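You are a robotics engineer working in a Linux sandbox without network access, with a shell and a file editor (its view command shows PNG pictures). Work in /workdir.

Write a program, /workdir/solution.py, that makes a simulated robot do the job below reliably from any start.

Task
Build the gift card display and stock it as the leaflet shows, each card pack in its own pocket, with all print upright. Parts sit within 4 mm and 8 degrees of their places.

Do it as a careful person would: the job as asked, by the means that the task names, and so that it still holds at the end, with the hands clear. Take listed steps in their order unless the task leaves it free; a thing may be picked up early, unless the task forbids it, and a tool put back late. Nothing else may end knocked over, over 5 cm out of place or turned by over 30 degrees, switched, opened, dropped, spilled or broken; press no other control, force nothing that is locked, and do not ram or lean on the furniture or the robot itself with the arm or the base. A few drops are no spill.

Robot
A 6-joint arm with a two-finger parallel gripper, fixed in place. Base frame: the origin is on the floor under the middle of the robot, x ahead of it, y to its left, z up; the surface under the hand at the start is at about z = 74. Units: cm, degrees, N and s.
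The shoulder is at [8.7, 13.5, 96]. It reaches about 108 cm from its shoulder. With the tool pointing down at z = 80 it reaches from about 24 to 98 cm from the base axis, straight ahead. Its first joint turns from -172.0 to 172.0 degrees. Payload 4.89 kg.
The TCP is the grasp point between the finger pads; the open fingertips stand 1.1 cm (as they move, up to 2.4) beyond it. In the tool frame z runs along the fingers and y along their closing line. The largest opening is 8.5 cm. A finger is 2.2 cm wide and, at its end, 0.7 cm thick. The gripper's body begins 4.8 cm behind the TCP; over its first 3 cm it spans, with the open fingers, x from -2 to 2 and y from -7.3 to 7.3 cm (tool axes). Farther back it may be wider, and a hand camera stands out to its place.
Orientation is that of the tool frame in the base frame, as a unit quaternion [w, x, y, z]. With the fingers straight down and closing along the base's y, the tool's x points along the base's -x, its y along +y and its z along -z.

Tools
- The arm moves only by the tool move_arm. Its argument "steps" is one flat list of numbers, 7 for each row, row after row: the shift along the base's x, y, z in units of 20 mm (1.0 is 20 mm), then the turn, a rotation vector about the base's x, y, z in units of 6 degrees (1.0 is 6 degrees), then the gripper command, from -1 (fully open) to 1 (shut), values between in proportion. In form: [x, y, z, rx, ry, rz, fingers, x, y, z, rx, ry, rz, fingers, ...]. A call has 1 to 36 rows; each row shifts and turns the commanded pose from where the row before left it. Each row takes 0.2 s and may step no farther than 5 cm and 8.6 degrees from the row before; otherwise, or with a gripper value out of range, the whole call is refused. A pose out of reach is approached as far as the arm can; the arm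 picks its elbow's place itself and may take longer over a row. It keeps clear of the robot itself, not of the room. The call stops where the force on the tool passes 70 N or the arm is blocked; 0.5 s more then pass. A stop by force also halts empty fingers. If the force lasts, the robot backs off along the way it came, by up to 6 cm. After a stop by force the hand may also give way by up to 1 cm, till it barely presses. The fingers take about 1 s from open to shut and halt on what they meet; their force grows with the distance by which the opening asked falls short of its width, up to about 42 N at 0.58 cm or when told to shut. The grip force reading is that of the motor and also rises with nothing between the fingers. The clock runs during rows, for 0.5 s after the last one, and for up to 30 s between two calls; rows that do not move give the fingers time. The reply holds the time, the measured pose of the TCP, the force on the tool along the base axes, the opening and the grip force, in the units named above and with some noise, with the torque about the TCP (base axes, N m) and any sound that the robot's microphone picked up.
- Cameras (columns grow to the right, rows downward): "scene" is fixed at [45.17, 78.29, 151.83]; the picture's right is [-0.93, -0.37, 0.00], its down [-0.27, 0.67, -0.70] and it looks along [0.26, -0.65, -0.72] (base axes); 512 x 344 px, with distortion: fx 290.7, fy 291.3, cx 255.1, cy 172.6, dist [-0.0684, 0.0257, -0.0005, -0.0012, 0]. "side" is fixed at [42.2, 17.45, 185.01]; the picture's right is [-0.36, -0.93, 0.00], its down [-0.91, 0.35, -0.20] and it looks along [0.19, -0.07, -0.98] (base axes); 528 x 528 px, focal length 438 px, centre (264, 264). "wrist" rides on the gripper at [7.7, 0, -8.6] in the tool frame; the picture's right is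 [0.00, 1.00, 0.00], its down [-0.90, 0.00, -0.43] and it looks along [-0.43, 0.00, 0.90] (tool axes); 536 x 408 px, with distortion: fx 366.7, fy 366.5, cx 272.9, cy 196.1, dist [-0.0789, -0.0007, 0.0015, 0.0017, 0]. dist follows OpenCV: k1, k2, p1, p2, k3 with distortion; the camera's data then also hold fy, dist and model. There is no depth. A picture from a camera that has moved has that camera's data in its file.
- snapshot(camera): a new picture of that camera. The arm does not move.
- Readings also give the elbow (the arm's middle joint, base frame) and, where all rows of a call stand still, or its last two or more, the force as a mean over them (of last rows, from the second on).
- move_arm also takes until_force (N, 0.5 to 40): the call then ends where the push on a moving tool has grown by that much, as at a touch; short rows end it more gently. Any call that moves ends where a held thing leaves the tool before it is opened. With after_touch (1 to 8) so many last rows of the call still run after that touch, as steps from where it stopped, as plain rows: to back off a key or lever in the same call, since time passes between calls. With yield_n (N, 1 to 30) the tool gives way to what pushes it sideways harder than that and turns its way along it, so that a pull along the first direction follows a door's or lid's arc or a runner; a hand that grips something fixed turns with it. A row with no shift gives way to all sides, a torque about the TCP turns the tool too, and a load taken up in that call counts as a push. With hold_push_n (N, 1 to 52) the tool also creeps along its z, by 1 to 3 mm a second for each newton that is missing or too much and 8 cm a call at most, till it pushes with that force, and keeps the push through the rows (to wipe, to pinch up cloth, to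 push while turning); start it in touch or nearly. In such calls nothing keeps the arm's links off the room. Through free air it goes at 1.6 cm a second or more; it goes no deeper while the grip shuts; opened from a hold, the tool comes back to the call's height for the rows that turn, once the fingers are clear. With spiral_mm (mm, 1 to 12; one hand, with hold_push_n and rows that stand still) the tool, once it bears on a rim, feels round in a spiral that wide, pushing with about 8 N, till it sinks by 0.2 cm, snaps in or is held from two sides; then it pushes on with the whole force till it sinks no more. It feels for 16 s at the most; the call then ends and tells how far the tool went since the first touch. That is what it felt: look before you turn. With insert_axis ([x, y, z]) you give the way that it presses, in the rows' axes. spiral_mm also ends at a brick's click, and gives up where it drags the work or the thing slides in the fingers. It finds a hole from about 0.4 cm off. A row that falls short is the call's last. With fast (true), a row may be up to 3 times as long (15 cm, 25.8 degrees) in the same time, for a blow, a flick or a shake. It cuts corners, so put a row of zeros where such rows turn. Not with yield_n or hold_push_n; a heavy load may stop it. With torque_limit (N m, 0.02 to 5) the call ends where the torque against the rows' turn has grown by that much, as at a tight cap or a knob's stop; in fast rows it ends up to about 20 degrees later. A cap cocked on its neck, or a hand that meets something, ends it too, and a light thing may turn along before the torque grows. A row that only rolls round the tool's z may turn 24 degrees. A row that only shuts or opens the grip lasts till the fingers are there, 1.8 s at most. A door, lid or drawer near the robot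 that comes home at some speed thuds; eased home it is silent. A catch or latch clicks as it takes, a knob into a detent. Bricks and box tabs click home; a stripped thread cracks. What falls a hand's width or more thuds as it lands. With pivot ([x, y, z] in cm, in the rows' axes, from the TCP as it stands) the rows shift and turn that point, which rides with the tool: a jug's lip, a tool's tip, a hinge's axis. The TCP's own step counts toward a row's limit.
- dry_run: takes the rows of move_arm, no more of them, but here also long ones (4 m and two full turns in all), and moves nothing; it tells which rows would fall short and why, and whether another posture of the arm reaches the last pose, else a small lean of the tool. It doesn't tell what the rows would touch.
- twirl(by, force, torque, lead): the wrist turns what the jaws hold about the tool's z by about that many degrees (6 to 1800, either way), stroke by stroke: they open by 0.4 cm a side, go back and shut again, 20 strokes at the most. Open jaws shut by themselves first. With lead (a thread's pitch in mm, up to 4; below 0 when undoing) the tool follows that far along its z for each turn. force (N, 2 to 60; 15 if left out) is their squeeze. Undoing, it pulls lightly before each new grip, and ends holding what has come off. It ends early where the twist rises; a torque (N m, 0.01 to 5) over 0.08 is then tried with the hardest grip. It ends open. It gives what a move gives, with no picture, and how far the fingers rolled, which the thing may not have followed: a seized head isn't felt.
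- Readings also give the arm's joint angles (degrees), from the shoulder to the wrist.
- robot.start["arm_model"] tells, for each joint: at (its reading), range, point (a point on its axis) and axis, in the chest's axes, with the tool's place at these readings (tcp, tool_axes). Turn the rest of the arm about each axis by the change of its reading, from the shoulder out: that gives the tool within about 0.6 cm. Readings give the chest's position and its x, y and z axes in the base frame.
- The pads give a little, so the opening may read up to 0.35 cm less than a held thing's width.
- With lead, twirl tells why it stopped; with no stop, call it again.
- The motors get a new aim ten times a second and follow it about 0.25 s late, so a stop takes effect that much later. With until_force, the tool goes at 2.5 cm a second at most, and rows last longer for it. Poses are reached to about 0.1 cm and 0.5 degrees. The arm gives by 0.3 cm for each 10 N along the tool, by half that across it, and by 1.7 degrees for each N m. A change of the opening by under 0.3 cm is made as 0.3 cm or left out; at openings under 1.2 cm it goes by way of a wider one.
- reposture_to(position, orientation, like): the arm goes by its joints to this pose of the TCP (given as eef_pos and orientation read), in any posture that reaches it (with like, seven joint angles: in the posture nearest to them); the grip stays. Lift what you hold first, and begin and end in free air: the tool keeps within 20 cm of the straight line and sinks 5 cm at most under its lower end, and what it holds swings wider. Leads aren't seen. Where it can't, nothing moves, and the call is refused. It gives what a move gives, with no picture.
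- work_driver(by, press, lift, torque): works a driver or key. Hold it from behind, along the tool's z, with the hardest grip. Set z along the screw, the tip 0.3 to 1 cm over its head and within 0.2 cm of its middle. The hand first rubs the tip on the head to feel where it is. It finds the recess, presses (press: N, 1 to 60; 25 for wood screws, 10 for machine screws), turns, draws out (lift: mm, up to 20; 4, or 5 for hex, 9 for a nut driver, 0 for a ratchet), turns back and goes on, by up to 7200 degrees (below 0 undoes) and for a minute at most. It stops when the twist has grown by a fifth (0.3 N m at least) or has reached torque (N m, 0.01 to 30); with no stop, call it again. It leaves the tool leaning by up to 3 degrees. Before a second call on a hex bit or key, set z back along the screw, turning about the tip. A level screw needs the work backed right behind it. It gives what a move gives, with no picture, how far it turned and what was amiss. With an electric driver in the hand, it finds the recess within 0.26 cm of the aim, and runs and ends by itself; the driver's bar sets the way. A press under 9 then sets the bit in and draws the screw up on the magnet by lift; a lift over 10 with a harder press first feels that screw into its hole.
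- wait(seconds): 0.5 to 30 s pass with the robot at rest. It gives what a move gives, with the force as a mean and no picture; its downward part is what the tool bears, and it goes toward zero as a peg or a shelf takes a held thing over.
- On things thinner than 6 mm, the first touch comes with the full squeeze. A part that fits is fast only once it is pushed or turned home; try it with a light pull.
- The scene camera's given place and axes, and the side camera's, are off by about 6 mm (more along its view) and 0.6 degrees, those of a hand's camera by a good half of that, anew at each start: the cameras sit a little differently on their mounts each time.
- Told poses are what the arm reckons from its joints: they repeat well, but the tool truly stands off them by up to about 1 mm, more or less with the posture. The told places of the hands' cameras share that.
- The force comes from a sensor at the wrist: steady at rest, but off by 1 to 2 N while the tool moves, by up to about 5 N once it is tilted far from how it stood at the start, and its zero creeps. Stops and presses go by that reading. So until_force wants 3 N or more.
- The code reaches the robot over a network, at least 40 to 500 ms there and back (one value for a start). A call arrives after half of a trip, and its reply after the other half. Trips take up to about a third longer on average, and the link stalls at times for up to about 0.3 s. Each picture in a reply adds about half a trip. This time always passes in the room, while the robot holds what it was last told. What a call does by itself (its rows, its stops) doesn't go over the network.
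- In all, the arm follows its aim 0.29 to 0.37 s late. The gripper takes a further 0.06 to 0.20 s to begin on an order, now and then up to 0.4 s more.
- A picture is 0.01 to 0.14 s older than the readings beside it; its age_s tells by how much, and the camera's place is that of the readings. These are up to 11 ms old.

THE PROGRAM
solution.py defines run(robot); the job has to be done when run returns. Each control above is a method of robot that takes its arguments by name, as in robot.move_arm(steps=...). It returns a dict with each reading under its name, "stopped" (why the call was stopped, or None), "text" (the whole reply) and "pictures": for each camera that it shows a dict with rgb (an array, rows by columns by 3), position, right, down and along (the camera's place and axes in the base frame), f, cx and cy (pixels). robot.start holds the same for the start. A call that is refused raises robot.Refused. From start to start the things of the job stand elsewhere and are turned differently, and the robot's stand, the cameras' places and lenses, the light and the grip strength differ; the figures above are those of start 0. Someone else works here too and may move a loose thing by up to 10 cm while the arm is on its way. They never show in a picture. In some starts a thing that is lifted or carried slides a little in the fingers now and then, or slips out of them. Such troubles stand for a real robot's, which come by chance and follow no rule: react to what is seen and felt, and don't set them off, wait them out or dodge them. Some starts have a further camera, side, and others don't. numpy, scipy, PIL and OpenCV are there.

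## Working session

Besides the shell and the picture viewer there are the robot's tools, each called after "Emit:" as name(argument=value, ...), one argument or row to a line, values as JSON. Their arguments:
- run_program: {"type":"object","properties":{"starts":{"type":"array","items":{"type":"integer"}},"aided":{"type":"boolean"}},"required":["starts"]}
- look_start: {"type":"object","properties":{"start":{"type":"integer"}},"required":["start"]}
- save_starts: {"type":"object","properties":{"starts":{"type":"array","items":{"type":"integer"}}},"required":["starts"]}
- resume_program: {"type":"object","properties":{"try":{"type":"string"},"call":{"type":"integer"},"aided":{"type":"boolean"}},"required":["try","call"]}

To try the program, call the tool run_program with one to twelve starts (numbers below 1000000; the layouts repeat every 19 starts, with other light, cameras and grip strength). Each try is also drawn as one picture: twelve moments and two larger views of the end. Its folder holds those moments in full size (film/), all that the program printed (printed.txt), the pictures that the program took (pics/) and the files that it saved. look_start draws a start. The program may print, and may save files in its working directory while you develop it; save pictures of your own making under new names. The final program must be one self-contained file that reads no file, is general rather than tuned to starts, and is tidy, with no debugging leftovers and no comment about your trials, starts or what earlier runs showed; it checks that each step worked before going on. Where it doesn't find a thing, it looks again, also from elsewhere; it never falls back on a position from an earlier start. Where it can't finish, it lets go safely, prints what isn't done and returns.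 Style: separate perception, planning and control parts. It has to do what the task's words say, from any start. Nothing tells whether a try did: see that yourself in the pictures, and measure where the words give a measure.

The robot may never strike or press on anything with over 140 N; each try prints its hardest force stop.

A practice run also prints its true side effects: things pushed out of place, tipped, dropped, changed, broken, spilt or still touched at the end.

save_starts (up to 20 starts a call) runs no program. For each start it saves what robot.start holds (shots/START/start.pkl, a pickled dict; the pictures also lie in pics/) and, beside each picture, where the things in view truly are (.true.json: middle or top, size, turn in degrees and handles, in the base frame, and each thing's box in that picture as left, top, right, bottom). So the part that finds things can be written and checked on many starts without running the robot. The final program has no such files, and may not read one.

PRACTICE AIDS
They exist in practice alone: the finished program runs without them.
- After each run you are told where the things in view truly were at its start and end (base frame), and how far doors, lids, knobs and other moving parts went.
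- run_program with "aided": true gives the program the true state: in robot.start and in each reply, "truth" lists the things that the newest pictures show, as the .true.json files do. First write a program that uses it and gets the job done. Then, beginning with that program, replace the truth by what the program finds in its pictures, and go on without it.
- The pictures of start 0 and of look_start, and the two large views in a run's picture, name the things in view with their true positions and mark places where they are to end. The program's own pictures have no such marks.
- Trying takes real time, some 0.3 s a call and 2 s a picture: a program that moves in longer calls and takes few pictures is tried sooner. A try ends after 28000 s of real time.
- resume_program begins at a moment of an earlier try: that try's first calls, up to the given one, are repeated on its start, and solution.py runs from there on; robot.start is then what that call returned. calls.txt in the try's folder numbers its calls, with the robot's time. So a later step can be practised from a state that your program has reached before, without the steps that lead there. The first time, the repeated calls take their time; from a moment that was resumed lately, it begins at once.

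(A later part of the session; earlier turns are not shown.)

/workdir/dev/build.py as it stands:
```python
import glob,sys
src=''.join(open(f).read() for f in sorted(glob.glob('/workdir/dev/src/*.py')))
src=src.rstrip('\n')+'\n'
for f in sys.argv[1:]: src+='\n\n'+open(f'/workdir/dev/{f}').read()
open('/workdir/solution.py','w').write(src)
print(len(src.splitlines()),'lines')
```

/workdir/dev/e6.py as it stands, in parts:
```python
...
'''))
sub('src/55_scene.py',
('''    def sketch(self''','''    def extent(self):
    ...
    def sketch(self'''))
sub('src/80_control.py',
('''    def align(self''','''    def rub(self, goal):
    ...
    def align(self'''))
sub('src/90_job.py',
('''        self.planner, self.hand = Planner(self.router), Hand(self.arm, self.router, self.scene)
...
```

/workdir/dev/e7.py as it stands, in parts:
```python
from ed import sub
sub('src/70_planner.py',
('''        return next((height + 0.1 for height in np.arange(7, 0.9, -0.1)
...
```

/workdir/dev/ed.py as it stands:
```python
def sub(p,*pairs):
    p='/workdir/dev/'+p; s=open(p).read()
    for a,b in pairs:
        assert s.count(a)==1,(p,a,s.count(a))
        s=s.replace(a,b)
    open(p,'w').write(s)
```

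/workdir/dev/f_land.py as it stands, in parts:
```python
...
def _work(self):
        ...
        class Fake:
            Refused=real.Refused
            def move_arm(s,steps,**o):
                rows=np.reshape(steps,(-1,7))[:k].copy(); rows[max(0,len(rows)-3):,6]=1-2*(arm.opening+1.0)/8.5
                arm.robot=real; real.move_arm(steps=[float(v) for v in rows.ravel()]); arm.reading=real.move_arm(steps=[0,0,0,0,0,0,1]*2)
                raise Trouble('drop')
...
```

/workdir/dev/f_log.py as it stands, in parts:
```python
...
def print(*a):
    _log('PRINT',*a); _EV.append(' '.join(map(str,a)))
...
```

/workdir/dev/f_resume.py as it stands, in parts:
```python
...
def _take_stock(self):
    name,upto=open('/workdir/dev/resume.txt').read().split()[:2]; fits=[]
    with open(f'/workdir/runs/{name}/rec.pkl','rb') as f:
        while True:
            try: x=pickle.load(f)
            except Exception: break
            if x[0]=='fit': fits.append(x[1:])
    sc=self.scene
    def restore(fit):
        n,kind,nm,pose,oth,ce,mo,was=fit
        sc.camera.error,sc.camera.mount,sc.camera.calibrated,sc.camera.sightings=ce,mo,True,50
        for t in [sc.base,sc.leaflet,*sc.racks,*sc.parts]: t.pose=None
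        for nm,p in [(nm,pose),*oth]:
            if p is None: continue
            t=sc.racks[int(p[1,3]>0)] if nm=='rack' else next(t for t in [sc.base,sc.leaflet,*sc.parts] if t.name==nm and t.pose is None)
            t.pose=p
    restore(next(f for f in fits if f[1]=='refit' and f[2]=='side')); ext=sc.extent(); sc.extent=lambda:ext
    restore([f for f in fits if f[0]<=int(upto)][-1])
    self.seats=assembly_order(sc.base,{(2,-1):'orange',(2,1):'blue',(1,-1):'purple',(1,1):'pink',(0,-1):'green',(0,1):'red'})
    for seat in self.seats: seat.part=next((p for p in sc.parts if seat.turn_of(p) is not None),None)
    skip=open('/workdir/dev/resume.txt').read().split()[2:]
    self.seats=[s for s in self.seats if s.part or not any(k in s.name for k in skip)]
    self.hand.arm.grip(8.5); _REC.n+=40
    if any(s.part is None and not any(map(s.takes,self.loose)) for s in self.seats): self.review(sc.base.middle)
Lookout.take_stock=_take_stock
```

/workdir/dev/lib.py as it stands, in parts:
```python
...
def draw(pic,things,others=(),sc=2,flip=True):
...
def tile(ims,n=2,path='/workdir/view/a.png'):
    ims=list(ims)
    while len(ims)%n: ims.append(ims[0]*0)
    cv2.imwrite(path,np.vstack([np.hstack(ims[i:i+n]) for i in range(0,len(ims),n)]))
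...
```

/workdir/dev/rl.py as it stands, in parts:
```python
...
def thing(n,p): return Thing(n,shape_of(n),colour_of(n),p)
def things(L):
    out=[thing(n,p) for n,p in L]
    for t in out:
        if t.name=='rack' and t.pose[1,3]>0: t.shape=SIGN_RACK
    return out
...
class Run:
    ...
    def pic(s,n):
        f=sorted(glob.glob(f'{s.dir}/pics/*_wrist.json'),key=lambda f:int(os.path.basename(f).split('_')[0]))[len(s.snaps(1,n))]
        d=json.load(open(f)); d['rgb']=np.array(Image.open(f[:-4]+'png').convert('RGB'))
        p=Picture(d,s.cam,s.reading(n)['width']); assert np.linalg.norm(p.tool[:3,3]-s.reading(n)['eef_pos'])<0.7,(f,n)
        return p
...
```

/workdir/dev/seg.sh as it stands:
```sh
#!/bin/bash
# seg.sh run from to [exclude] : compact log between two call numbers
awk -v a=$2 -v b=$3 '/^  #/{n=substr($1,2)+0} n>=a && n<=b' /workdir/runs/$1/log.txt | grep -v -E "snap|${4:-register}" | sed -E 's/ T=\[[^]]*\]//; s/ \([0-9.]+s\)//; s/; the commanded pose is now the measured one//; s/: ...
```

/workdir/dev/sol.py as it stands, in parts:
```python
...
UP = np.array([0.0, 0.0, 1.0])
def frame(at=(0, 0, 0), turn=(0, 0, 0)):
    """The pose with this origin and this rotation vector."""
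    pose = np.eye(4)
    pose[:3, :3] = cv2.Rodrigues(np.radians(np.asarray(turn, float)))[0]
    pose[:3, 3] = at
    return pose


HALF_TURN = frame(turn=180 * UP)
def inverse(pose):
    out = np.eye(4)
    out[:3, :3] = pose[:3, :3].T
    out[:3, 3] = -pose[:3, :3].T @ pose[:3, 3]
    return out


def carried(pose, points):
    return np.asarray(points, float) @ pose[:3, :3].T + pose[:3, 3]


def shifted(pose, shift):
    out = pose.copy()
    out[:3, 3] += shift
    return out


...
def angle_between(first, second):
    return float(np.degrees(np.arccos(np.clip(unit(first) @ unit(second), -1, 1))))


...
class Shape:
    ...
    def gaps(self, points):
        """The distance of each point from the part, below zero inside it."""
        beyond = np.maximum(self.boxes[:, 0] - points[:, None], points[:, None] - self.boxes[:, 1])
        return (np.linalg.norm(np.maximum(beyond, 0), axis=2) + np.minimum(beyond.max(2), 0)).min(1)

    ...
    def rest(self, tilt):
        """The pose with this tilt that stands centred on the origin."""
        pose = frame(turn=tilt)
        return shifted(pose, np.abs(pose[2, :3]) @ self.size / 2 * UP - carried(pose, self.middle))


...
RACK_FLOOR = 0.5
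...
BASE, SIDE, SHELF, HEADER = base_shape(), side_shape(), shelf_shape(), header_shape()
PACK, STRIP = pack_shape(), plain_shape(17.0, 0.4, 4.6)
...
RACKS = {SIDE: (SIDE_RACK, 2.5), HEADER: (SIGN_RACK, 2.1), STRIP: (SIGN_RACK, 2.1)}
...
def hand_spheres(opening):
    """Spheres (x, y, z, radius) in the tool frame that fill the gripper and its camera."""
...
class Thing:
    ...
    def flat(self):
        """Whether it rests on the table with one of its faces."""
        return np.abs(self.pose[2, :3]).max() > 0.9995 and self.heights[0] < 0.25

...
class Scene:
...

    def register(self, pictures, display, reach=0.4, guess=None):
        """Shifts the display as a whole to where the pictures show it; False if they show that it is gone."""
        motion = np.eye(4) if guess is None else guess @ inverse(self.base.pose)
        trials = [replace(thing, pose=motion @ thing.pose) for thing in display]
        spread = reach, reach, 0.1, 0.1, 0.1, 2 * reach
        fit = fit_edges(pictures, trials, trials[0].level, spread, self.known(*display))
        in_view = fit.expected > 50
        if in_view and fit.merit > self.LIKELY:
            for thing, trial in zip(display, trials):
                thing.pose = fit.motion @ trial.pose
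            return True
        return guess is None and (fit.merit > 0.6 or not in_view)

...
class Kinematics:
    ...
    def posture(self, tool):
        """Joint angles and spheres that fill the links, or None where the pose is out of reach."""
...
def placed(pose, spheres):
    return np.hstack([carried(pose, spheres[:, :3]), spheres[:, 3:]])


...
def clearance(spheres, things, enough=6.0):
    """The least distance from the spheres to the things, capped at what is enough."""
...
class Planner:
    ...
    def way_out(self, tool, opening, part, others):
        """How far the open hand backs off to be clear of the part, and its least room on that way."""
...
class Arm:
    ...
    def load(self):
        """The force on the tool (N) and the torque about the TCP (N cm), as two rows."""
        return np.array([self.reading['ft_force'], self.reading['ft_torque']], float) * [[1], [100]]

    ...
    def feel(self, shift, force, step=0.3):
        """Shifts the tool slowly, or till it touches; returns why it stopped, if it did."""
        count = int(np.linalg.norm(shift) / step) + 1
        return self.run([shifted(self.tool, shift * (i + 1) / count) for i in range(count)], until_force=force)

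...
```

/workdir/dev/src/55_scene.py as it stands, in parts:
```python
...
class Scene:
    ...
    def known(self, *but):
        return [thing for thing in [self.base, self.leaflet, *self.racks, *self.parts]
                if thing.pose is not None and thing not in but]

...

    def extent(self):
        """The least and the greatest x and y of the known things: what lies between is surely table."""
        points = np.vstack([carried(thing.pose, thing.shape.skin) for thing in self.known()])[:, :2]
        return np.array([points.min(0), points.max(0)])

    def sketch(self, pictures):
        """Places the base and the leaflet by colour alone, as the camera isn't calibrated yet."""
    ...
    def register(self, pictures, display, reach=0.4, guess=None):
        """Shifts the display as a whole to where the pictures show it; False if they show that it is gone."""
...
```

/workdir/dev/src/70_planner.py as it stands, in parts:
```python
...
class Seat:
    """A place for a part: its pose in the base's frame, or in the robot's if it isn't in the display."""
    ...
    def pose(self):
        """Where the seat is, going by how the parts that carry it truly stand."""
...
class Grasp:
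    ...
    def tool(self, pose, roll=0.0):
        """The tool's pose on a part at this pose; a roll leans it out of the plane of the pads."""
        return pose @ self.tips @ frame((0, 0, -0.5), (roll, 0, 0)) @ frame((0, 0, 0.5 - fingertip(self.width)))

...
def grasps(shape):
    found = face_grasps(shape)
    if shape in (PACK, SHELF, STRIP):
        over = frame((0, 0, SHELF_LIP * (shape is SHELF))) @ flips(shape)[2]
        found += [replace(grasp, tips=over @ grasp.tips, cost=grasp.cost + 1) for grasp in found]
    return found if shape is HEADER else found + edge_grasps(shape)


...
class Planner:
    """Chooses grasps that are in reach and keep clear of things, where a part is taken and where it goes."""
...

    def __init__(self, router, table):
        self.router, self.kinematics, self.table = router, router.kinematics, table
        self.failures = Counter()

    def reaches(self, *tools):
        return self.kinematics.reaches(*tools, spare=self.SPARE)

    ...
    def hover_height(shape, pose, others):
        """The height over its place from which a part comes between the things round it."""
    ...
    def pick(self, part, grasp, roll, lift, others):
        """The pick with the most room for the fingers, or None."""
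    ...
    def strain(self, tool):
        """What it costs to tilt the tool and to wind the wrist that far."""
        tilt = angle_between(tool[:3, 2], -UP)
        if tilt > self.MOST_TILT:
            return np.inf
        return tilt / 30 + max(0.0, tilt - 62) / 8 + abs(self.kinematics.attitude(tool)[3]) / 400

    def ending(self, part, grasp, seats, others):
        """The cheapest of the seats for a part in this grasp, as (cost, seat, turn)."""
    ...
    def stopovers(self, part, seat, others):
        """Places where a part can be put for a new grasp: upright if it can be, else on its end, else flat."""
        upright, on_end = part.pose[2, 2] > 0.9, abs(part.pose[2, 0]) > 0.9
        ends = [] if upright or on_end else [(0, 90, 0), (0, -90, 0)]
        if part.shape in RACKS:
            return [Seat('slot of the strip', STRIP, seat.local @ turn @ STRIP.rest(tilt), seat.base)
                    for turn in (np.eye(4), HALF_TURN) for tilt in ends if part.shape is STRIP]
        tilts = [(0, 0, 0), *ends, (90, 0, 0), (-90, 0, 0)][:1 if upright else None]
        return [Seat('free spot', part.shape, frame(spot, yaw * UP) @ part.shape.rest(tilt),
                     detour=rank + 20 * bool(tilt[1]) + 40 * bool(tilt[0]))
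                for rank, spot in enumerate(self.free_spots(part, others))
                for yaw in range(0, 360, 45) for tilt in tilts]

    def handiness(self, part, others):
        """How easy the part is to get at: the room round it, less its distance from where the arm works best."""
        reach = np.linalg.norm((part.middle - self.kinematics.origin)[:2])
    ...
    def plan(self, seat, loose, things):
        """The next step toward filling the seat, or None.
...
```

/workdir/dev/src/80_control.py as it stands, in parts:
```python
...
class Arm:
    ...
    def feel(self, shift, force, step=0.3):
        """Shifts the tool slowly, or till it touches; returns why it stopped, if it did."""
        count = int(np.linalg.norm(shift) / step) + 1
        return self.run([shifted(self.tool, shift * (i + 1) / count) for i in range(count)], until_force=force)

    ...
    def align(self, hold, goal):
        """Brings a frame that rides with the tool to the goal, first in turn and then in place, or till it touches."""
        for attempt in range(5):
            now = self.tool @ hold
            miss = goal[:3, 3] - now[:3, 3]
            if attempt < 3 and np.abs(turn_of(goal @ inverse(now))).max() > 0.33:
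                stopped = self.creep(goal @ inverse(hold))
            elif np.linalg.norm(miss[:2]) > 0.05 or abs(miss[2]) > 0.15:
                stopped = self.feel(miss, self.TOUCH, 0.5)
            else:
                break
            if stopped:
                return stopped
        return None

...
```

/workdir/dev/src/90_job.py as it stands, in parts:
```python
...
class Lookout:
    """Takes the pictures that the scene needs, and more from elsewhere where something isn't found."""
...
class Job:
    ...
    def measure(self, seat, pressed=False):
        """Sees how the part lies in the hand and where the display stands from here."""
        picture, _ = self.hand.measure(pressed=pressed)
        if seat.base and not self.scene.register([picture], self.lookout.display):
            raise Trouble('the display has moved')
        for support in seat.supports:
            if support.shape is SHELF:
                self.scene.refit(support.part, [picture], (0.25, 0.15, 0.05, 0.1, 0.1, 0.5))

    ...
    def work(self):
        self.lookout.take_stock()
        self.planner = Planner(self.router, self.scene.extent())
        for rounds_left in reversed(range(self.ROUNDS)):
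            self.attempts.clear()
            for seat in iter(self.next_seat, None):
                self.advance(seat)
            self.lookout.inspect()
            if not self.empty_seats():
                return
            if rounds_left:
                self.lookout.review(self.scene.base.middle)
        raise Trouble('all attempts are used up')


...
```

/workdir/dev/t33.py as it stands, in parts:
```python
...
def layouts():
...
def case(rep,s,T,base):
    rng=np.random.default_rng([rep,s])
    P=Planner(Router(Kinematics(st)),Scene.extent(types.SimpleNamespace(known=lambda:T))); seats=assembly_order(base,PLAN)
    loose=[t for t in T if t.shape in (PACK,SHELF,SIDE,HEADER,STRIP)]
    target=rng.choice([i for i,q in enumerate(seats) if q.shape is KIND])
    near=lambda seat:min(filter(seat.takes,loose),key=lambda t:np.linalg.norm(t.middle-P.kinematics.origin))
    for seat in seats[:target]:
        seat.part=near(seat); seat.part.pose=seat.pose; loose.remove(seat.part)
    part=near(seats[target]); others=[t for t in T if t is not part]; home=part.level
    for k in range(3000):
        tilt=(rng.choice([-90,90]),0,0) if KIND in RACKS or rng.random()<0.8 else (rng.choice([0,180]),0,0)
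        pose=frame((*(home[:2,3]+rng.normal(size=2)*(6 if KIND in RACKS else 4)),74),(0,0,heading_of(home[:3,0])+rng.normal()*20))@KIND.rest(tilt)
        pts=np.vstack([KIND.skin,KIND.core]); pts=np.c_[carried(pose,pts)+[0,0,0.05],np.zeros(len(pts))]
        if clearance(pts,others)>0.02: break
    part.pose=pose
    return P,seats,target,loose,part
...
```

```bash
cd /workdir/dev && grep -h LAND ../runs/025_*/log.txt | sed -E 's/array//; s/ +/ /g' | sort | cut -c6-150
```

```text
header row 4 hand moved [-0. -0. 4.] from [76. 34. 80.] to (([ 0., -0., -0.]), 4, [74.5, 85.1])
header row 4 hand moved [-0. 0. 4.] from [83. 29. 80.] to (([-0., -1., 0.]), 4, [74.5, 85.1])
header row 4 hand moved [-0. 0. 4.] from [87. 24. 80.] to (([-0., -1., -0.]), 4, [74.5, 85.1])
header row 4 hand moved [-1. -1. 4.] from [95. 40. 80.] to (([-10., -2., -4.]), 103, [74.0, 76.8])
header row 4 hand moved [0. 0. 4.] from [77. 20. 80.] to (([-0., 0., -0.]), 4, [74.5, 85.1])
header row 5 hand moved [-0. -1. 5.] from [84. 20. 80.] to (([-1., 1., -0.]), 4, [74.5, 85.1])
header row 7 hand moved [-2. -5. 6.] from [95. 19. 80.] to (([-0., -1., 0.]), 4, [74.5, 85.1])
side row 4 hand moved [-0. 0. 6.] from [ 91. -24. 82.] to (([ 0., -0., -0.]), 0, [74.5, 89.4])
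side row 4 hand moved [0. 0. 4.] from [ 69. -31. 82.] to (([ 0., 0., -0.]), 0, [74.5, 89.4])
side row 4 hand moved [0. 0. 6.] from [ 86. -27. 82.] to (([-0., -0., -0.]), 0, [74.5, 89.4])
side row 5 hand moved [-0. 0. 7.] from [ 63. -22. 82.] to (([ 0., -0., -0.]), 0, [74.5, 89.4])
side row 6 hand moved [ 0. 0. 12.] from [ 71. -42. 82.] to (([-1., -0., -0.]), 5, [74.5, 89.4])
side row 6 hand moved [-0. 2. 4.] from [ 77. -26. 82.] to (([ 0., 0., -0.]), 0, [74.5, 89.4])
side row 6 hand moved [-0. 3. 4.] from [ 75. -34. 82.] to (([ 0., 0., -0.]), 0, [74.5, 89.4])
side row 6 hand moved [-1. 3. 4.] from [ 67. -39. 82.] to (([ 0., 0., -0.]), 0, [74.5, 89.4])
side row 7 hand moved [-0. 3. 7.] from [ 76. -32. 82.] to (([-0., -0., 0.]), 4, [74.5, 89.4])
side row 7 hand moved [-1. 2. 7.] from [ 91. -39. 82.] to (([-0., -0., -0.]), 0, [74.5, 89.4])
strip row 16 hand moved [-17. -25. 4.] from [71. 24. 77.] to (([-15., -19., 1.]), 90, [77.1, 77.6])
strip row 4 hand moved [ 0. -0. 4.] from [75. 18. 77.] to (([-0., -0., -0.]), 0, [74.5, 79.1])
strip row 5 hand moved [-1. -1. 4.] from [85. 23. 77.] to (([ 0., -0., -0.]), 3, [74.5, 79.1])
```

```bash
cd /workdir/dev && ./seg.sh 021_start123 132 150 | cut -c1-150; cat > e8.py <<'EOF'
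from ed import sub
sub('src/70_planner.py',
('''        """Places where a part can be put for a new grasp: upright if it can be, else on its end, else flat."""
''','''        """Places where a part can be put for a new grasp: upright if it can be, else on its end, else flat.

        Thin parts stand only in slots, and only the strip fits one with its end.
        """
'''),
('''        if part.shape in RACKS:
            return [Seat('slot of the strip', STRIP, seat.local @ turn @ STRIP.rest(tilt), seat.base)
                    for turn in (np.eye(4), HALF_TURN) for tilt in ends if part.shape is STRIP]
''','''        if part.shape in RACKS:
            rack, aside = RACKS[part.shape]
            slots = [Seat('rack', part.shape, other.pose @ turn @ frame((0, way * aside, RACK_FLOOR)))
                     for other in others if other.shape is rack and not part.racked
                     for turn in (np.eye(4), HALF_TURN) for way in (-1, 1)]
            slots = [slot for slot in slots if not any(
                other.racked and other.shape.gaps(carried(inverse(other.pose), [slot.local[:3, 3]]))[0] < 1
                for other in others)]
            return slots + [Seat('slot of the strip', STRIP, seat.local @ turn @ STRIP.rest(tilt), seat.base, detour=20)
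                            for turn in (np.eye(4), HALF_TURN) for tilt in ends if part.shape is STRIP]
'''))
EOF
cp src/70_planner.py /tmp/70.bak; PYTHONPATH=. python e8.py; OMP_NUM_THREADS=1 timeout 500 python t33.py strip 2
```

```text
 #132 7r 8 p=[74.11, 31.23, 77.84] F=[0.0, 0.0, -0.4] w=4.64 
 #133 2r p=[74.12, 31.2, 77.84] F=[-0.2, -0.4, -0.1] w=2.59 
 #134 6r p=[74.1, 31.2, 79.1] F=[-0.8, 0.2, -1.8] w=2.59 
hold_in: shelf True [-0.03 0.08 0.05 0.12 0.02 0.2 ] sup 0.86 weak 0.50 of 113 n18
take: hold [0. -0.08 -3.58 -0.38 -0.18 -179.8 ]
plan_drop: hover 6.3 rel 0.0 open 3.3 back 3.0
 #136 25r p=[82.43, -3.29, 95.65] F=[-0.7, 0.0, -1.0] w=2.59 
hold_in: shelf True [0. 0 0.02 0 0.02 -0.01] sup 0.82 weak 0.60 of 112 n17
measure: part-seat [0.14 0 8.52 0.14 -0.12 0.38]
plan_drop: hover 6.3 rel 0.0 open 3.3 back 3.0
 #138 8r 8 p=[82.36, -3.21, 93.7] F=[0.1, 0.1, -1.1] w=2.59 
hold_in: shelf True [0. 0 0 0. 0.02 0 ] sup 0.80 weak 0.51 of 113 n17
measure: part-seat [0.05 -0.1 6.51 0.2 -0.11 -0.15]
 #140 1r 8 p=[82.46, -3.14, 93.36] F=[-0.4, 0.5, -0.9] w=2.59 
 #141 1r 8 p=[82.38, -3.23, 93.49] F=[-0.2, -0.7, -0.7] w=2.59 
 #142 1r 8 p=[82.44, -3.13, 93.47] F=[-0.3, -0.2, -1.0] w=2.59 
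 #143 1r 8 p=[82.34, -3.21, 93.44] F=[-0.2, 0.2, -1.1] w=2.59 
 #144 1r 8 p=[82.52, -3.21, 93.42] F=[-0.6, 0.3, -1.3] w=2.59 
 #145 22r 15 p=[82.45, -3.17, 87.42] F=[-4.6, 0.1, 6.8] w=2.59 
hold_in: shelf True [0 0 0.01 0 0.03 -0.01] sup 0.85 weak 0.54 of 113 n17
measure TROUBLE the display has moved
put TROUBLE the display has moved
PRINT Looking again, as the display has moved.
 #147 2r p=[82.45, -3.17, 87.42] F=[-4.8, 0.0, 6.5] w=2.59 
plan_drop: hover 1.0 rel 0.0 open 4.2 back 3.0
 #148 29r p=[74.13, 31.11, 80.63] F=[0.0, 0.3, -1.0] w=2.59 
hold_in: shelf True [0. 0 0 0 0.02 0 ] sup 0.86 weak 0.60 of 113 n17
measure: part-seat [0.1 0.04 2.87 -0.26 0 -0.41]
plan_drop: hover 1.0 rel 0.0 open 4.2 back 3.0
 #150 4r 8 p=[74.07, 31.26, 78.88] F=[-0.3, -0.2, -1.0] w=2.59 
0 20 BAD [77. 29.] s30>NONE 8s
0 21 ok  [85. 39.] D33>s30>90 10s
0 22 ok  [62. 16.] s45>s45>0 10s
0 23 BAD [79. 19.] s30>NONE 7s
0 24 BAD [82. 35.] D12>NONE 10s
0 27 ok  [81. 45.] D33>s60>s45>0 12s
0 29 ok  [69. 26.] s30>s45>0 9s
0 30 ok  [88. 30.] D6>s31>s45>0 12s
0 31 BAD [76. 34.] s30>NONE 5s
0 32 BAD [102.  38.] NONE 2s
0 35 BAD [97. 50.] NONE 1s
1 21 BAD [84. 35.] s30>NONE 5s
1 22 BAD [84. 20.] NONE 5s
1 24 ok  [67. 30.] D20>s60>90 16s
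1 26 BAD [80.  3.] NONE 6s
1 27 ok  [64. 28.] s60>s45>0 9s
1 28 BAD [76. 31.] s30>NONE 5s
1 30 ok  [77. 15.] s45>s45>0 11s
1 31 BAD [79. 26.] s30>NONE 7s
1 32 BAD [84. 43.] s30>NONE 5s
1 33 BAD [72. 29.] s30>NONE 10s
1 35 BAD [82. 38.] D33>s30>NONE 11s
strip 14 of 32
```

```bash
cd /workdir/dev && cat > t34.py <<'EOF'
from rl import *
A=[];B=[]
for d in sorted(glob.glob('/workdir/runs/02[01]*')):
    R=Run(os.path.basename(d)); prev=None; hist=[]
    for c in R.calls[1:]:
        if c[0]!='move_arm': continue
        rows=np.reshape(c[1]['steps'],(-1,7)); p=np.array(c[2]['eef_pos']); cmd=2*rows[:,:3].sum(0)
        if prev is not None and not c[2]['stopped'] and np.abs(c[2]['ft_force']).max()<3:
            err=p-prev-cmd; hist.append(err)
            A.append([len(rows),'until_force' in c[1],np.abs(rows[:,3:6].sum(0)).max()*6,*cmd,*err,*(hist[-2] if len(hist)>1 else [0,0,0])])
        else: hist=[]
        prev=p
A=np.array(A,float)
def rep(tag,m):
    X=A[m]; print(tag,len(X),'err rms',X[:,6:9].std(0),'corr with prev err',[round(np.corrcoef(X[:,6+i],X[:,9+i])[0,1],2) for i in range(3)])
lat=np.linalg.norm(A[:,3:5],axis=1)
rep('1 row feel',(A[:,0]==1)&(A[:,1]==1)); rep('vertical feel',(A[:,0]>3)&(A[:,1]==1)&(lat<0.01)); rep('still',(np.abs(A[:,3:6]).max(1)<1e-6)); rep('creep',(A[:,0]>2)&(A[:,1]==1)&(lat>0.01)); rep('travel',(A[:,0]>8)&(A[:,1]==0))
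X=A[(A[:,0]==1)&(A[:,1]==1)]
for lo,hi in((0,0.02),(0.02,0.05),(0.05,0.08),(0.08,0.12),(0.12,0.2),(0.2,0.6)):
    c=np.r_[X[:,3],X[:,4]]; e=np.r_[X[:,6],X[:,7]]; m=(abs(c)>=lo)&(abs(c)<hi); print(lo,hi,m.sum(),'overshoot',np.round((e*np.sign(c))[m].mean(),3),'sd',np.round((e*np.sign(c))[m].std(),3))
R=Run('021_start123'); f=[f for f in R.fits if f[0]==146 and f[1]=='register'][0]; pic=R.pic(146); T=things(f[4])+[thing('base',f[7])]
tile([draw(pic,[t for t in T if t.shape in(BASE,SIDE,SHELF)],T)],1)
print([(t['name'],t['centre'],t['tilt']) for t in R.calls[146][2]['truth']])
EOF
OMP_NUM_THREADS=1 python t34.py; grep -E "register" ../runs/021_start123/log.txt | sed -n 20,30p | cut -c1-120
```

```text
1 row feel 894 err rms [0.045 0.047 0.04 ] corr with prev err [np.float64(-0.48), np.float64(-0.5), np.float64(-0.43)]
vertical feel 185 err rms [0.034 0.03  0.145] corr with prev err [np.float64(-0.27), np.float64(-0.38), np.float64(-0.21)]
still 1206 err rms [0.012 0.013 0.032] corr with prev err [np.float64(-0.19), np.float64(-0.18), np.float64(-0.23)]
creep 1097 err rms [0.041 0.038 0.086] corr with prev err [np.float64(-0.14), np.float64(-0.13), np.float64(-0.12)]
travel 1237 err rms [0.052 0.051 0.046] corr with prev err [np.float64(-0.25), np.float64(-0.23), np.float64(-0.21)]
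0 0.02 448 overshoot 0.005 sd 0.042
0.02 0.05 637 overshoot 0.013 sd 0.039
0.05 0.08 552 overshoot 0.028 sd 0.043
0.08 0.12 144 overshoot 0.041 sd 0.03
0.12 0.2 7 overshoot 0.002 sd 0.036
0.2 0.6 0 overshoot nan sd nan
[('stepped side', [78.3, 7.1, 82.2], 0), ('stepped side', [78.3, -13.1, 82.2], 0), ('card shelf', [77.6, -2.9, 82.0], 0), ('card shelf', [82.4, -3.0, 85.2], 0), ('card shelf', [72.8, -3.1, 78.8], 0), ('green card pack', [86.9, -47.2, 76.7], 0), ('red card pack', [56.9, -32.4, 76.7], 0), ('purple card pack', [92.1, -13.0, 76.7], 0), ('pink card pack', [59.9, -23.8, 76.7], 0), ('orange card pack', [95.4, 0.1, 76.7], 0), ('blue card pack', [69.3, -34.6, 76.7], 0), ('orange strip', [82.5, 24.5, 76.8], 0), ('header sign', [86.8, 23.9, 79.8], 2), ('display base', [77.5, -3.0, 75.3], 0), ('leaflet', [109.0, 2.4, 87.3], 0), ('side rack', [88.3, -28.7, 75.0], 0)]
register: False [0. 0. 0. 0. 0. 0.] sup 0.43 weak 0.25 of 209 n1 (0.1s)
register: True [-0.01 -0.15  0.08  0.04 -0.    0.14] sup 0.76 weak 0.71 of 538 n1 (0.2s)
register: True [-0.22  0.11  0.06 -0.09  0.   -0.14] sup 0.65 weak 0.55 of 333 n1 (0.2s)
register: True [-0.04  0.04  0.12 -0.12 -0.   -0.06] sup 0.68 weak 0.44 of 320 n1 (0.2s)
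register: True [-0.07  0.01  0.05 -0.07  0.01  0.02] sup 0.71 weak 0.55 of 321 n1 (0.2s)
register: True [-0.01  0.07  0.03 -0.05 -0.01 -0.06] sup 0.64 weak 0.61 of 218 n1 (0.1s)
register: True [ 0.33 -0.26 -0.18  0.07  0.01  0.16] sup 0.78 weak 0.75 of 518 n1 (0.2s)
register: True [-0.05  0.16 -0.15  0.   -0.   -0.09] sup 0.54 weak 0.52 of 406 n1 (0.2s)
register: True [-0.02  0.02  0.   -0.   -0.   -0.01] sup 0.57 weak 0.57 of 395 n1 (0.2s)
register: True [ 0.11  0.01  0.06 -0.    0.01 -0.06] sup 0.52 weak 0.48 of 397 n1 (0.2s)
register: True [-0.04 -0.17  0.02  0.05  0.01  0.2 ] sup 0.79 weak 0.78 of 555 n1 (0.3s)/workdir/dev/t34.py:20: RuntimeWarning: Mean of empty slice.
  c=np.r_[X[:,3],X[:,4]]; e=np.r_[X[:,6],X[:,7]]; m=(abs(c)>=lo)&(abs(c)<hi); print(lo,hi,m.sum(),'overshoot',np.round((e*np.sign(c))[m].mean(),3),'sd',np.round((e*np.sign(c))[m].std(),3))
numpy/_core/_methods.py:144: RuntimeWarning: invalid value encountered in scalar divide
  ret = ret.dtype.type(ret / rcount)
numpy/_core/_methods.py:222: RuntimeWarning: Degrees of freedom <= 0 for slice
  ret = _var(a, axis=axis, dtype=dtype, out=out, ddof=ddof,
numpy/_core/_methods.py:180: RuntimeWarning: invalid value encountered in divide
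  arrmean = um.true_divide(arrmean, div, out=arrmean,
numpy/_core/_methods.py:214: RuntimeWarning: invalid value encountered in scalar divide
  ret = ret.dtype.type(ret / rcount)
```

View /workdir/view/a.png

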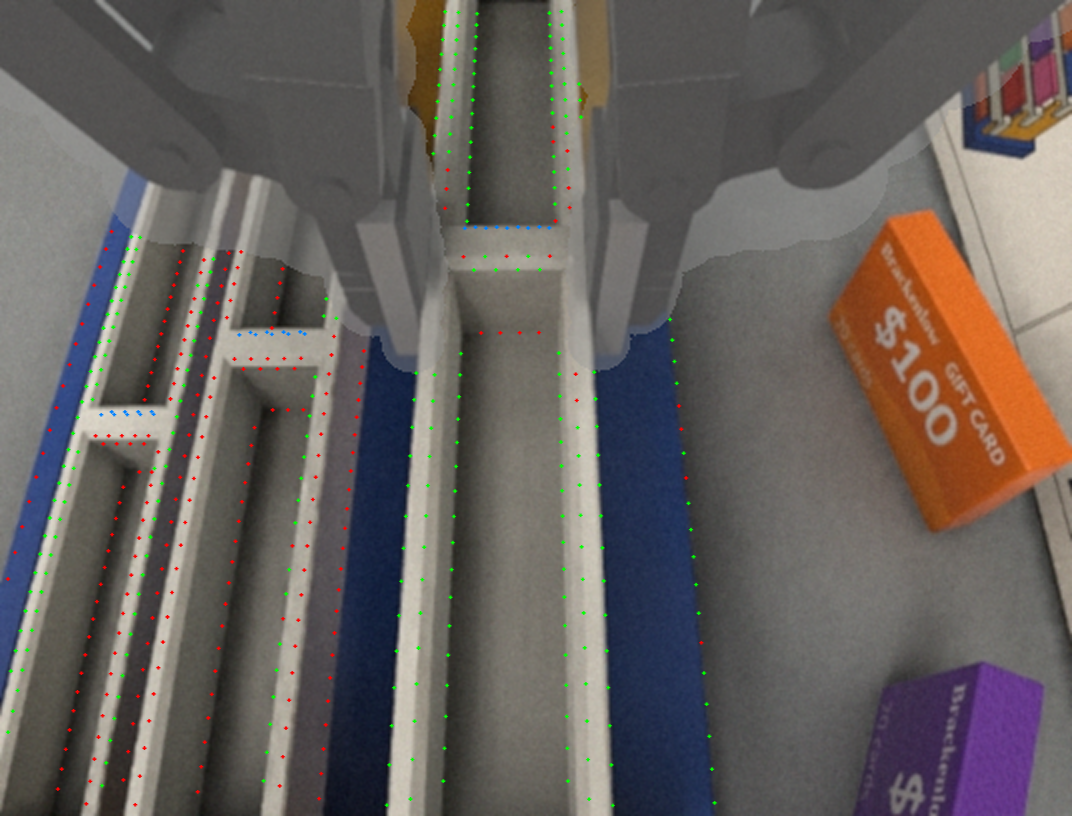

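```bash
cd /workdir/dev && cp /tmp/70.bak src/70_planner.py && cat > e9.py <<'EOF'
from ed import sub
sub('src/70_planner.py',
('''    def __init__(self, router, table):
        self.router, self.kinematics, self.table = router, router.kinematics, table
''','''    def __init__(self, router, things):
        """Takes the things as they are first found: what lies between them is surely table."""
        self.router, self.kinematics = router, router.kinematics
        points = np.vstack([carried(thing.pose, thing.shape.skin) for thing in things])[:, :2]
        self.table = np.array([points.min(0), points.max(0)])
        self.slots = {thing: thing.pose for thing in things if thing.racked}
'''),
('''        """Places where a part can be put for a new grasp: upright if it can be, else on its end, else flat."""
''','''        """Places where a part can be put for a new grasp: upright if it can be, else on its end, else flat.

        Thin parts stand only in slots: the strip goes on its end into its seat, and from there into its rack.
        """
'''),
('''        if part.shape in RACKS:
            return [Seat('slot of the strip', STRIP, seat.local @ turn @ STRIP.rest(tilt), seat.base)
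                    for turn in (np.eye(4), HALF_TURN) for tilt in ends if part.shape is STRIP]
''','''        if part.shape in RACKS:
            turns = (np.eye(4), HALF_TURN) if part.shape is STRIP else ()
            if on_end and part in self.slots:
                return [Seat('rack', STRIP, self.slots[part] @ turn) for turn in turns]
            return [Seat('slot of the strip', STRIP, seat.local @ turn @ STRIP.rest(tilt), seat.base)
                    for turn in turns for tilt in ends]
'''))
sub('src/55_scene.py',
('''    def extent(self):
        """The least and the greatest x and y of the known things: what lies between is surely table."""
        points = np.vstack([carried(thing.pose, thing.shape.skin) for thing in self.known()])[:, :2]
        return np.array([points.min(0), points.max(0)])

''',''))
sub('src/80_control.py',
('''"""Brings a frame that rides with the tool to the goal, first in turn and then in place, or till it touches."""''',
 '''"""Brings a frame that rides with the tool to the goal, first in turn and then in place, or till it touches.

        A little of each miss is left, as that much is the arm's own scatter.
        """'''),
("stopped = self.feel(miss, self.TOUCH, 0.5)","stopped = self.feel(miss - np.clip(0.35 * miss, -0.035, 0.035), self.TOUCH, 0.5)"))
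sub('src/90_job.py',
("Planner(self.router, self.scene.extent())","Planner(self.router, self.scene.known())"),
('''        """Sees how the part lies in the hand and where the display stands from here."""''',
 '''        """Sees how the part lies in the hand and where the display stands; pressed, the display may give a little."""'''),
("not self.scene.register([picture], self.lookout.display):","not self.scene.register([picture], self.lookout.display) and not pressed:"))
sub('f_resume.py',("ext=sc.extent(); sc.extent=lambda:ext","self._first=[copy(t) for t in sc.known()]; self._slots={t:t.pose for t in sc.known() if t.racked}"),
("Lookout.take_stock=_take_stock","""    _pi=Planner.__init__
    def init(p,router,things): _pi(p,router,self._first); p.slots=self._slots
    Planner.__init__=init
Lookout.take_stock=_take_stock"""))
sub('t25.py',("Scene.extent(types.SimpleNamespace(known=lambda:T))","T"))
sub('t33.py',("Scene.extent(types.SimpleNamespace(known=lambda:T))","T"))
EOF
PYTHONPATH=. python e9.py; awk 'length>120 {print FILENAME": "FNR}' src/*.py; cat > t35.py <<'EOF'
import sys; sys.argv=['','strip']
from t33 import *
for s,T,base in layouts():
    if s not in (20,23,31): continue
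    P,seats,target,loose,part=case(0,s,T,base); seat=seats[target]; others=[t for t in T if t is not part]
    tr=P.plan(seat,loose,T); part.pose=tr.seat.pose@tr.turn; print(s,base.middle,part.pose[:3,0],part.pose[:3,2],P.slots[part][:3,3])
    lift=P.hover_height(STRIP,part.pose,others); st_=P.stopovers(part,seat,others)
    for g in grasps(STRIP):
        if g.width>1 or not np.isfinite(P.strain(g.tool(part.pose))): continue
        pk=[r for r in (0,2,-2,4,-4,6,-6) if P.pick(part,g,r,lift+0.3,others)]
        if pk: print('  ',np.round(g.tips[:3,3],1),np.round(g.tips[:3,2],1),np.round(g.tips[:3,0],1),'tilt',round(angle_between(g.tool(part.pose)[:3,2],-UP)),pk[:1],P.ending(part,g,st_,others)[0],[P.reaches(g.tool(q.pose),shifted(g.tool(q.pose),5*UP)) for q in st_])
EOF
OMP_NUM_THREADS=1 python t35.py
```

```text
20 [72.5 -3.  75.3] [ 0.  0. -1.] [0. 1. 0.] [85.  23.3 74.5]
   [-4.5  0.   3.1] [ 0.7  0.  -0.7] [-0.7  0.  -0.7] tilt 45 [0] inf [False, True]
   [-5.   0.   2.9] [ 0.9  0.  -0.5] [-0.5  0.  -0.9] tilt 30 [0] inf [False, True]
   [-5.3  0.   2.8] [ 1.   0.  -0.3] [-0.3  0.  -1. ] tilt 18 [0] inf [False, True]
   [-0.5  0.   3.7] [ 0.7  0.  -0.7] [ 0.7 -0.   0.7] tilt 45 [0] inf [False, True]
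   [-0.5  0.   0.9] [0.7 0.  0.7] [ 0.7  0.  -0.7] tilt 45 [0] inf [False, False]
   [-2.5  0.   1.1] [0.3 0.  1. ] [-1.  -0.   0.3] tilt 75 [0] inf [False, False]
   [-3.5  0.   1.3] [0.5 0.  0.9] [-0.9 -0.   0.5] tilt 60 [0] inf [False, False]
   [-4.5  0.   1.5] [0.7 0.  0.7] [-0.7 -0.   0.7] tilt 45 [0] inf [False, False]
   [-5.   0.   1.6] [0.9 0.  0.5] [-0.5 -0.   0.9] tilt 30 [0] inf [False, False]
   [-5.3  0.   1.8] [1.  0.  0.3] [-0.3 -0.   1. ] tilt 18 [0] inf [False, False]
23 [77.5 -8.  75.3] [ 0.  0. -1.] [0. 1. 0.] [90.2 19.9 74.5]
   [-4.5  0.   3.1] [ 0.7  0.  -0.7] [-0.7  0.  -0.7] tilt 45 [0] inf [False, True]
   [-5.   0.   2.9] [ 0.9  0.  -0.5] [-0.5  0.  -0.9] tilt 30 [0] inf [False, True]
   [-5.3  0.   2.8] [ 1.   0.  -0.3] [-0.3  0.  -1. ] tilt 18 [0] inf [False, True]
   [-0.5  0.   3.7] [ 0.7  0.  -0.7] [ 0.7 -0.   0.7] tilt 45 [0] inf [False, True]
   [-0.5  0.   0.9] [0.7 0.  0.7] [ 0.7  0.  -0.7] tilt 45 [0] inf [False, False]
   [-2.5  0.   1.1] [0.3 0.  1. ] [-1.  -0.   0.3] tilt 75 [0] inf [False, False]
   [-3.5  0.   1.3] [0.5 0.  0.9] [-0.9 -0.   0.5] tilt 60 [0] inf [False, False]
   [-4.5  0.   1.5] [0.7 0.  0.7] [-0.7 -0.   0.7] tilt 45 [0] inf [False, False]
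   [-5.   0.   1.6] [0.9 0.  0.5] [-0.5 -0.   0.9] tilt 30 [0] inf [False, False]
   [-5.3  0.   1.8] [1.  0.  0.3] [-0.3 -0.   1. ] tilt 18 [0] inf [False, False]
31 [77.5  2.  75.3] [ 0.  0. -1.] [0. 1. 0.] [89.6 33.6 74.5]
   [-4.5  0.   3.1] [ 0.7  0.  -0.7] [-0.7  0.  -0.7] tilt 45 [0] inf [False, True]
   [-5.   0.   2.9] [ 0.9  0.  -0.5] [-0.5  0.  -0.9] tilt 30 [0] inf [False, True]
   [-5.3  0.   2.8] [ 1.   0.  -0.3] [-0.3  0.  -1. ] tilt 18 [0] inf [False, True]
   [-0.5  0.   3.7] [ 0.7  0.  -0.7] [ 0.7 -0.   0.7] tilt 45 [0] inf [False, True]
   [-0.5  0.   0.9] [0.7 0.  0.7] [ 0.7  0.  -0.7] tilt 45 [0] inf [False, False]
   [-2.5  0.   1.1] [0.3 0.  1. ] [-1.  -0.   0.3] tilt 75 [0] inf [False, False]
   [-3.5  0.   1.3] [0.5 0.  0.9] [-0.9 -0.   0.5] tilt 60 [0] inf [False, False]
   [-4.5  0.   1.5] [0.7 0.  0.7] [-0.7 -0.   0.7] tilt 45 [0] inf [False, False]
   [-5.   0.   1.6] [0.9 0.  0.5] [-0.5 -0.   0.9] tilt 30 [0] inf [False, False]
   [-5.3  0.   1.8] [1.  0.  0.3] [-0.3 -0.   1. ] tilt 18 [0] inf [False, False]
```

```bash
cd /workdir/dev && cat >> t35.py <<'EOF'
    g=[g for g in grasps(STRIP) if np.allclose(g.tips[:3,3],[-4.5,0,3.1],atol=0.06)][0]; q=st_[1]; tl=g.tool(q.pose)
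    print('  hover',P.hover_height(STRIP,q.pose,others),'strain',P.strain(tl),P.way_out(tl,1.3,replace(part,pose=q.pose),others),[(o.name,round(clearance(placed(tl,hand_spheres(1.3)),[o]),1)) for o in others if clearance(placed(tl,hand_spheres(1.3)),[o])<3],np.round(P.kinematics.posture(tl)[0]), [round(clearance(P.kinematics.posture(tl)[1],[o]),1) for o in others if clearance(P.kinematics.posture(tl)[1],[o])<3])
EOF
OMP_NUM_THREADS=1 python t35.py | grep hover
```

```text
  hover 2.0 strain 1.7050000000038206 (np.float64(4.5), np.float64(-4.730225096849701)) [('stepped side', np.float64(-2.6)), ('card shelf', np.float64(0.2)), ('orange card pack', np.float64(0.2)), ('header sign', np.float64(-2.5)), ('sign rack', np.float64(1.0)), ('display base', np.float64(1.7))] [-10.  53.  76. 127.  45. -93.] [np.float64(0.3), np.float64(1.7), np.float64(-4.7)]
  hover 2.0 strain 1.7100000000038205 (np.float64(4.5), np.float64(-4.230816292588406)) [('stepped side', np.float64(-1.8)), ('card shelf', np.float64(1.2)), ('orange card pack', np.float64(1.1)), ('header sign', np.float64(-1.6)), ('display base', np.float64(1.8)), ('sign rack', np.float64(1.0))] [-12.  60.  60. 114.  45. -98.] [np.float64(2.2), np.float64(0.6), np.float64(2.6), np.float64(-4.2)]
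  hover 2.0 strain 1.7275000000038203 (np.float64(4.5), np.float64(-6.245935578999425)) [('stepped side', np.float64(0.8)), ('header sign', np.float64(0.4)), ('display base', np.float64(2.3)), ('sign rack', np.float64(1.0))] [ -2.  65.  51. 113.  45. -94.] [np.float64(1.1), np.float64(0.6), np.float64(0.9), np.float64(-6.2)]
```

```bash
cd /workdir/dev && python build.py f_log.py && rm -rf src_v8 && cp -r src src_v8
```

```text
2162 lines
```

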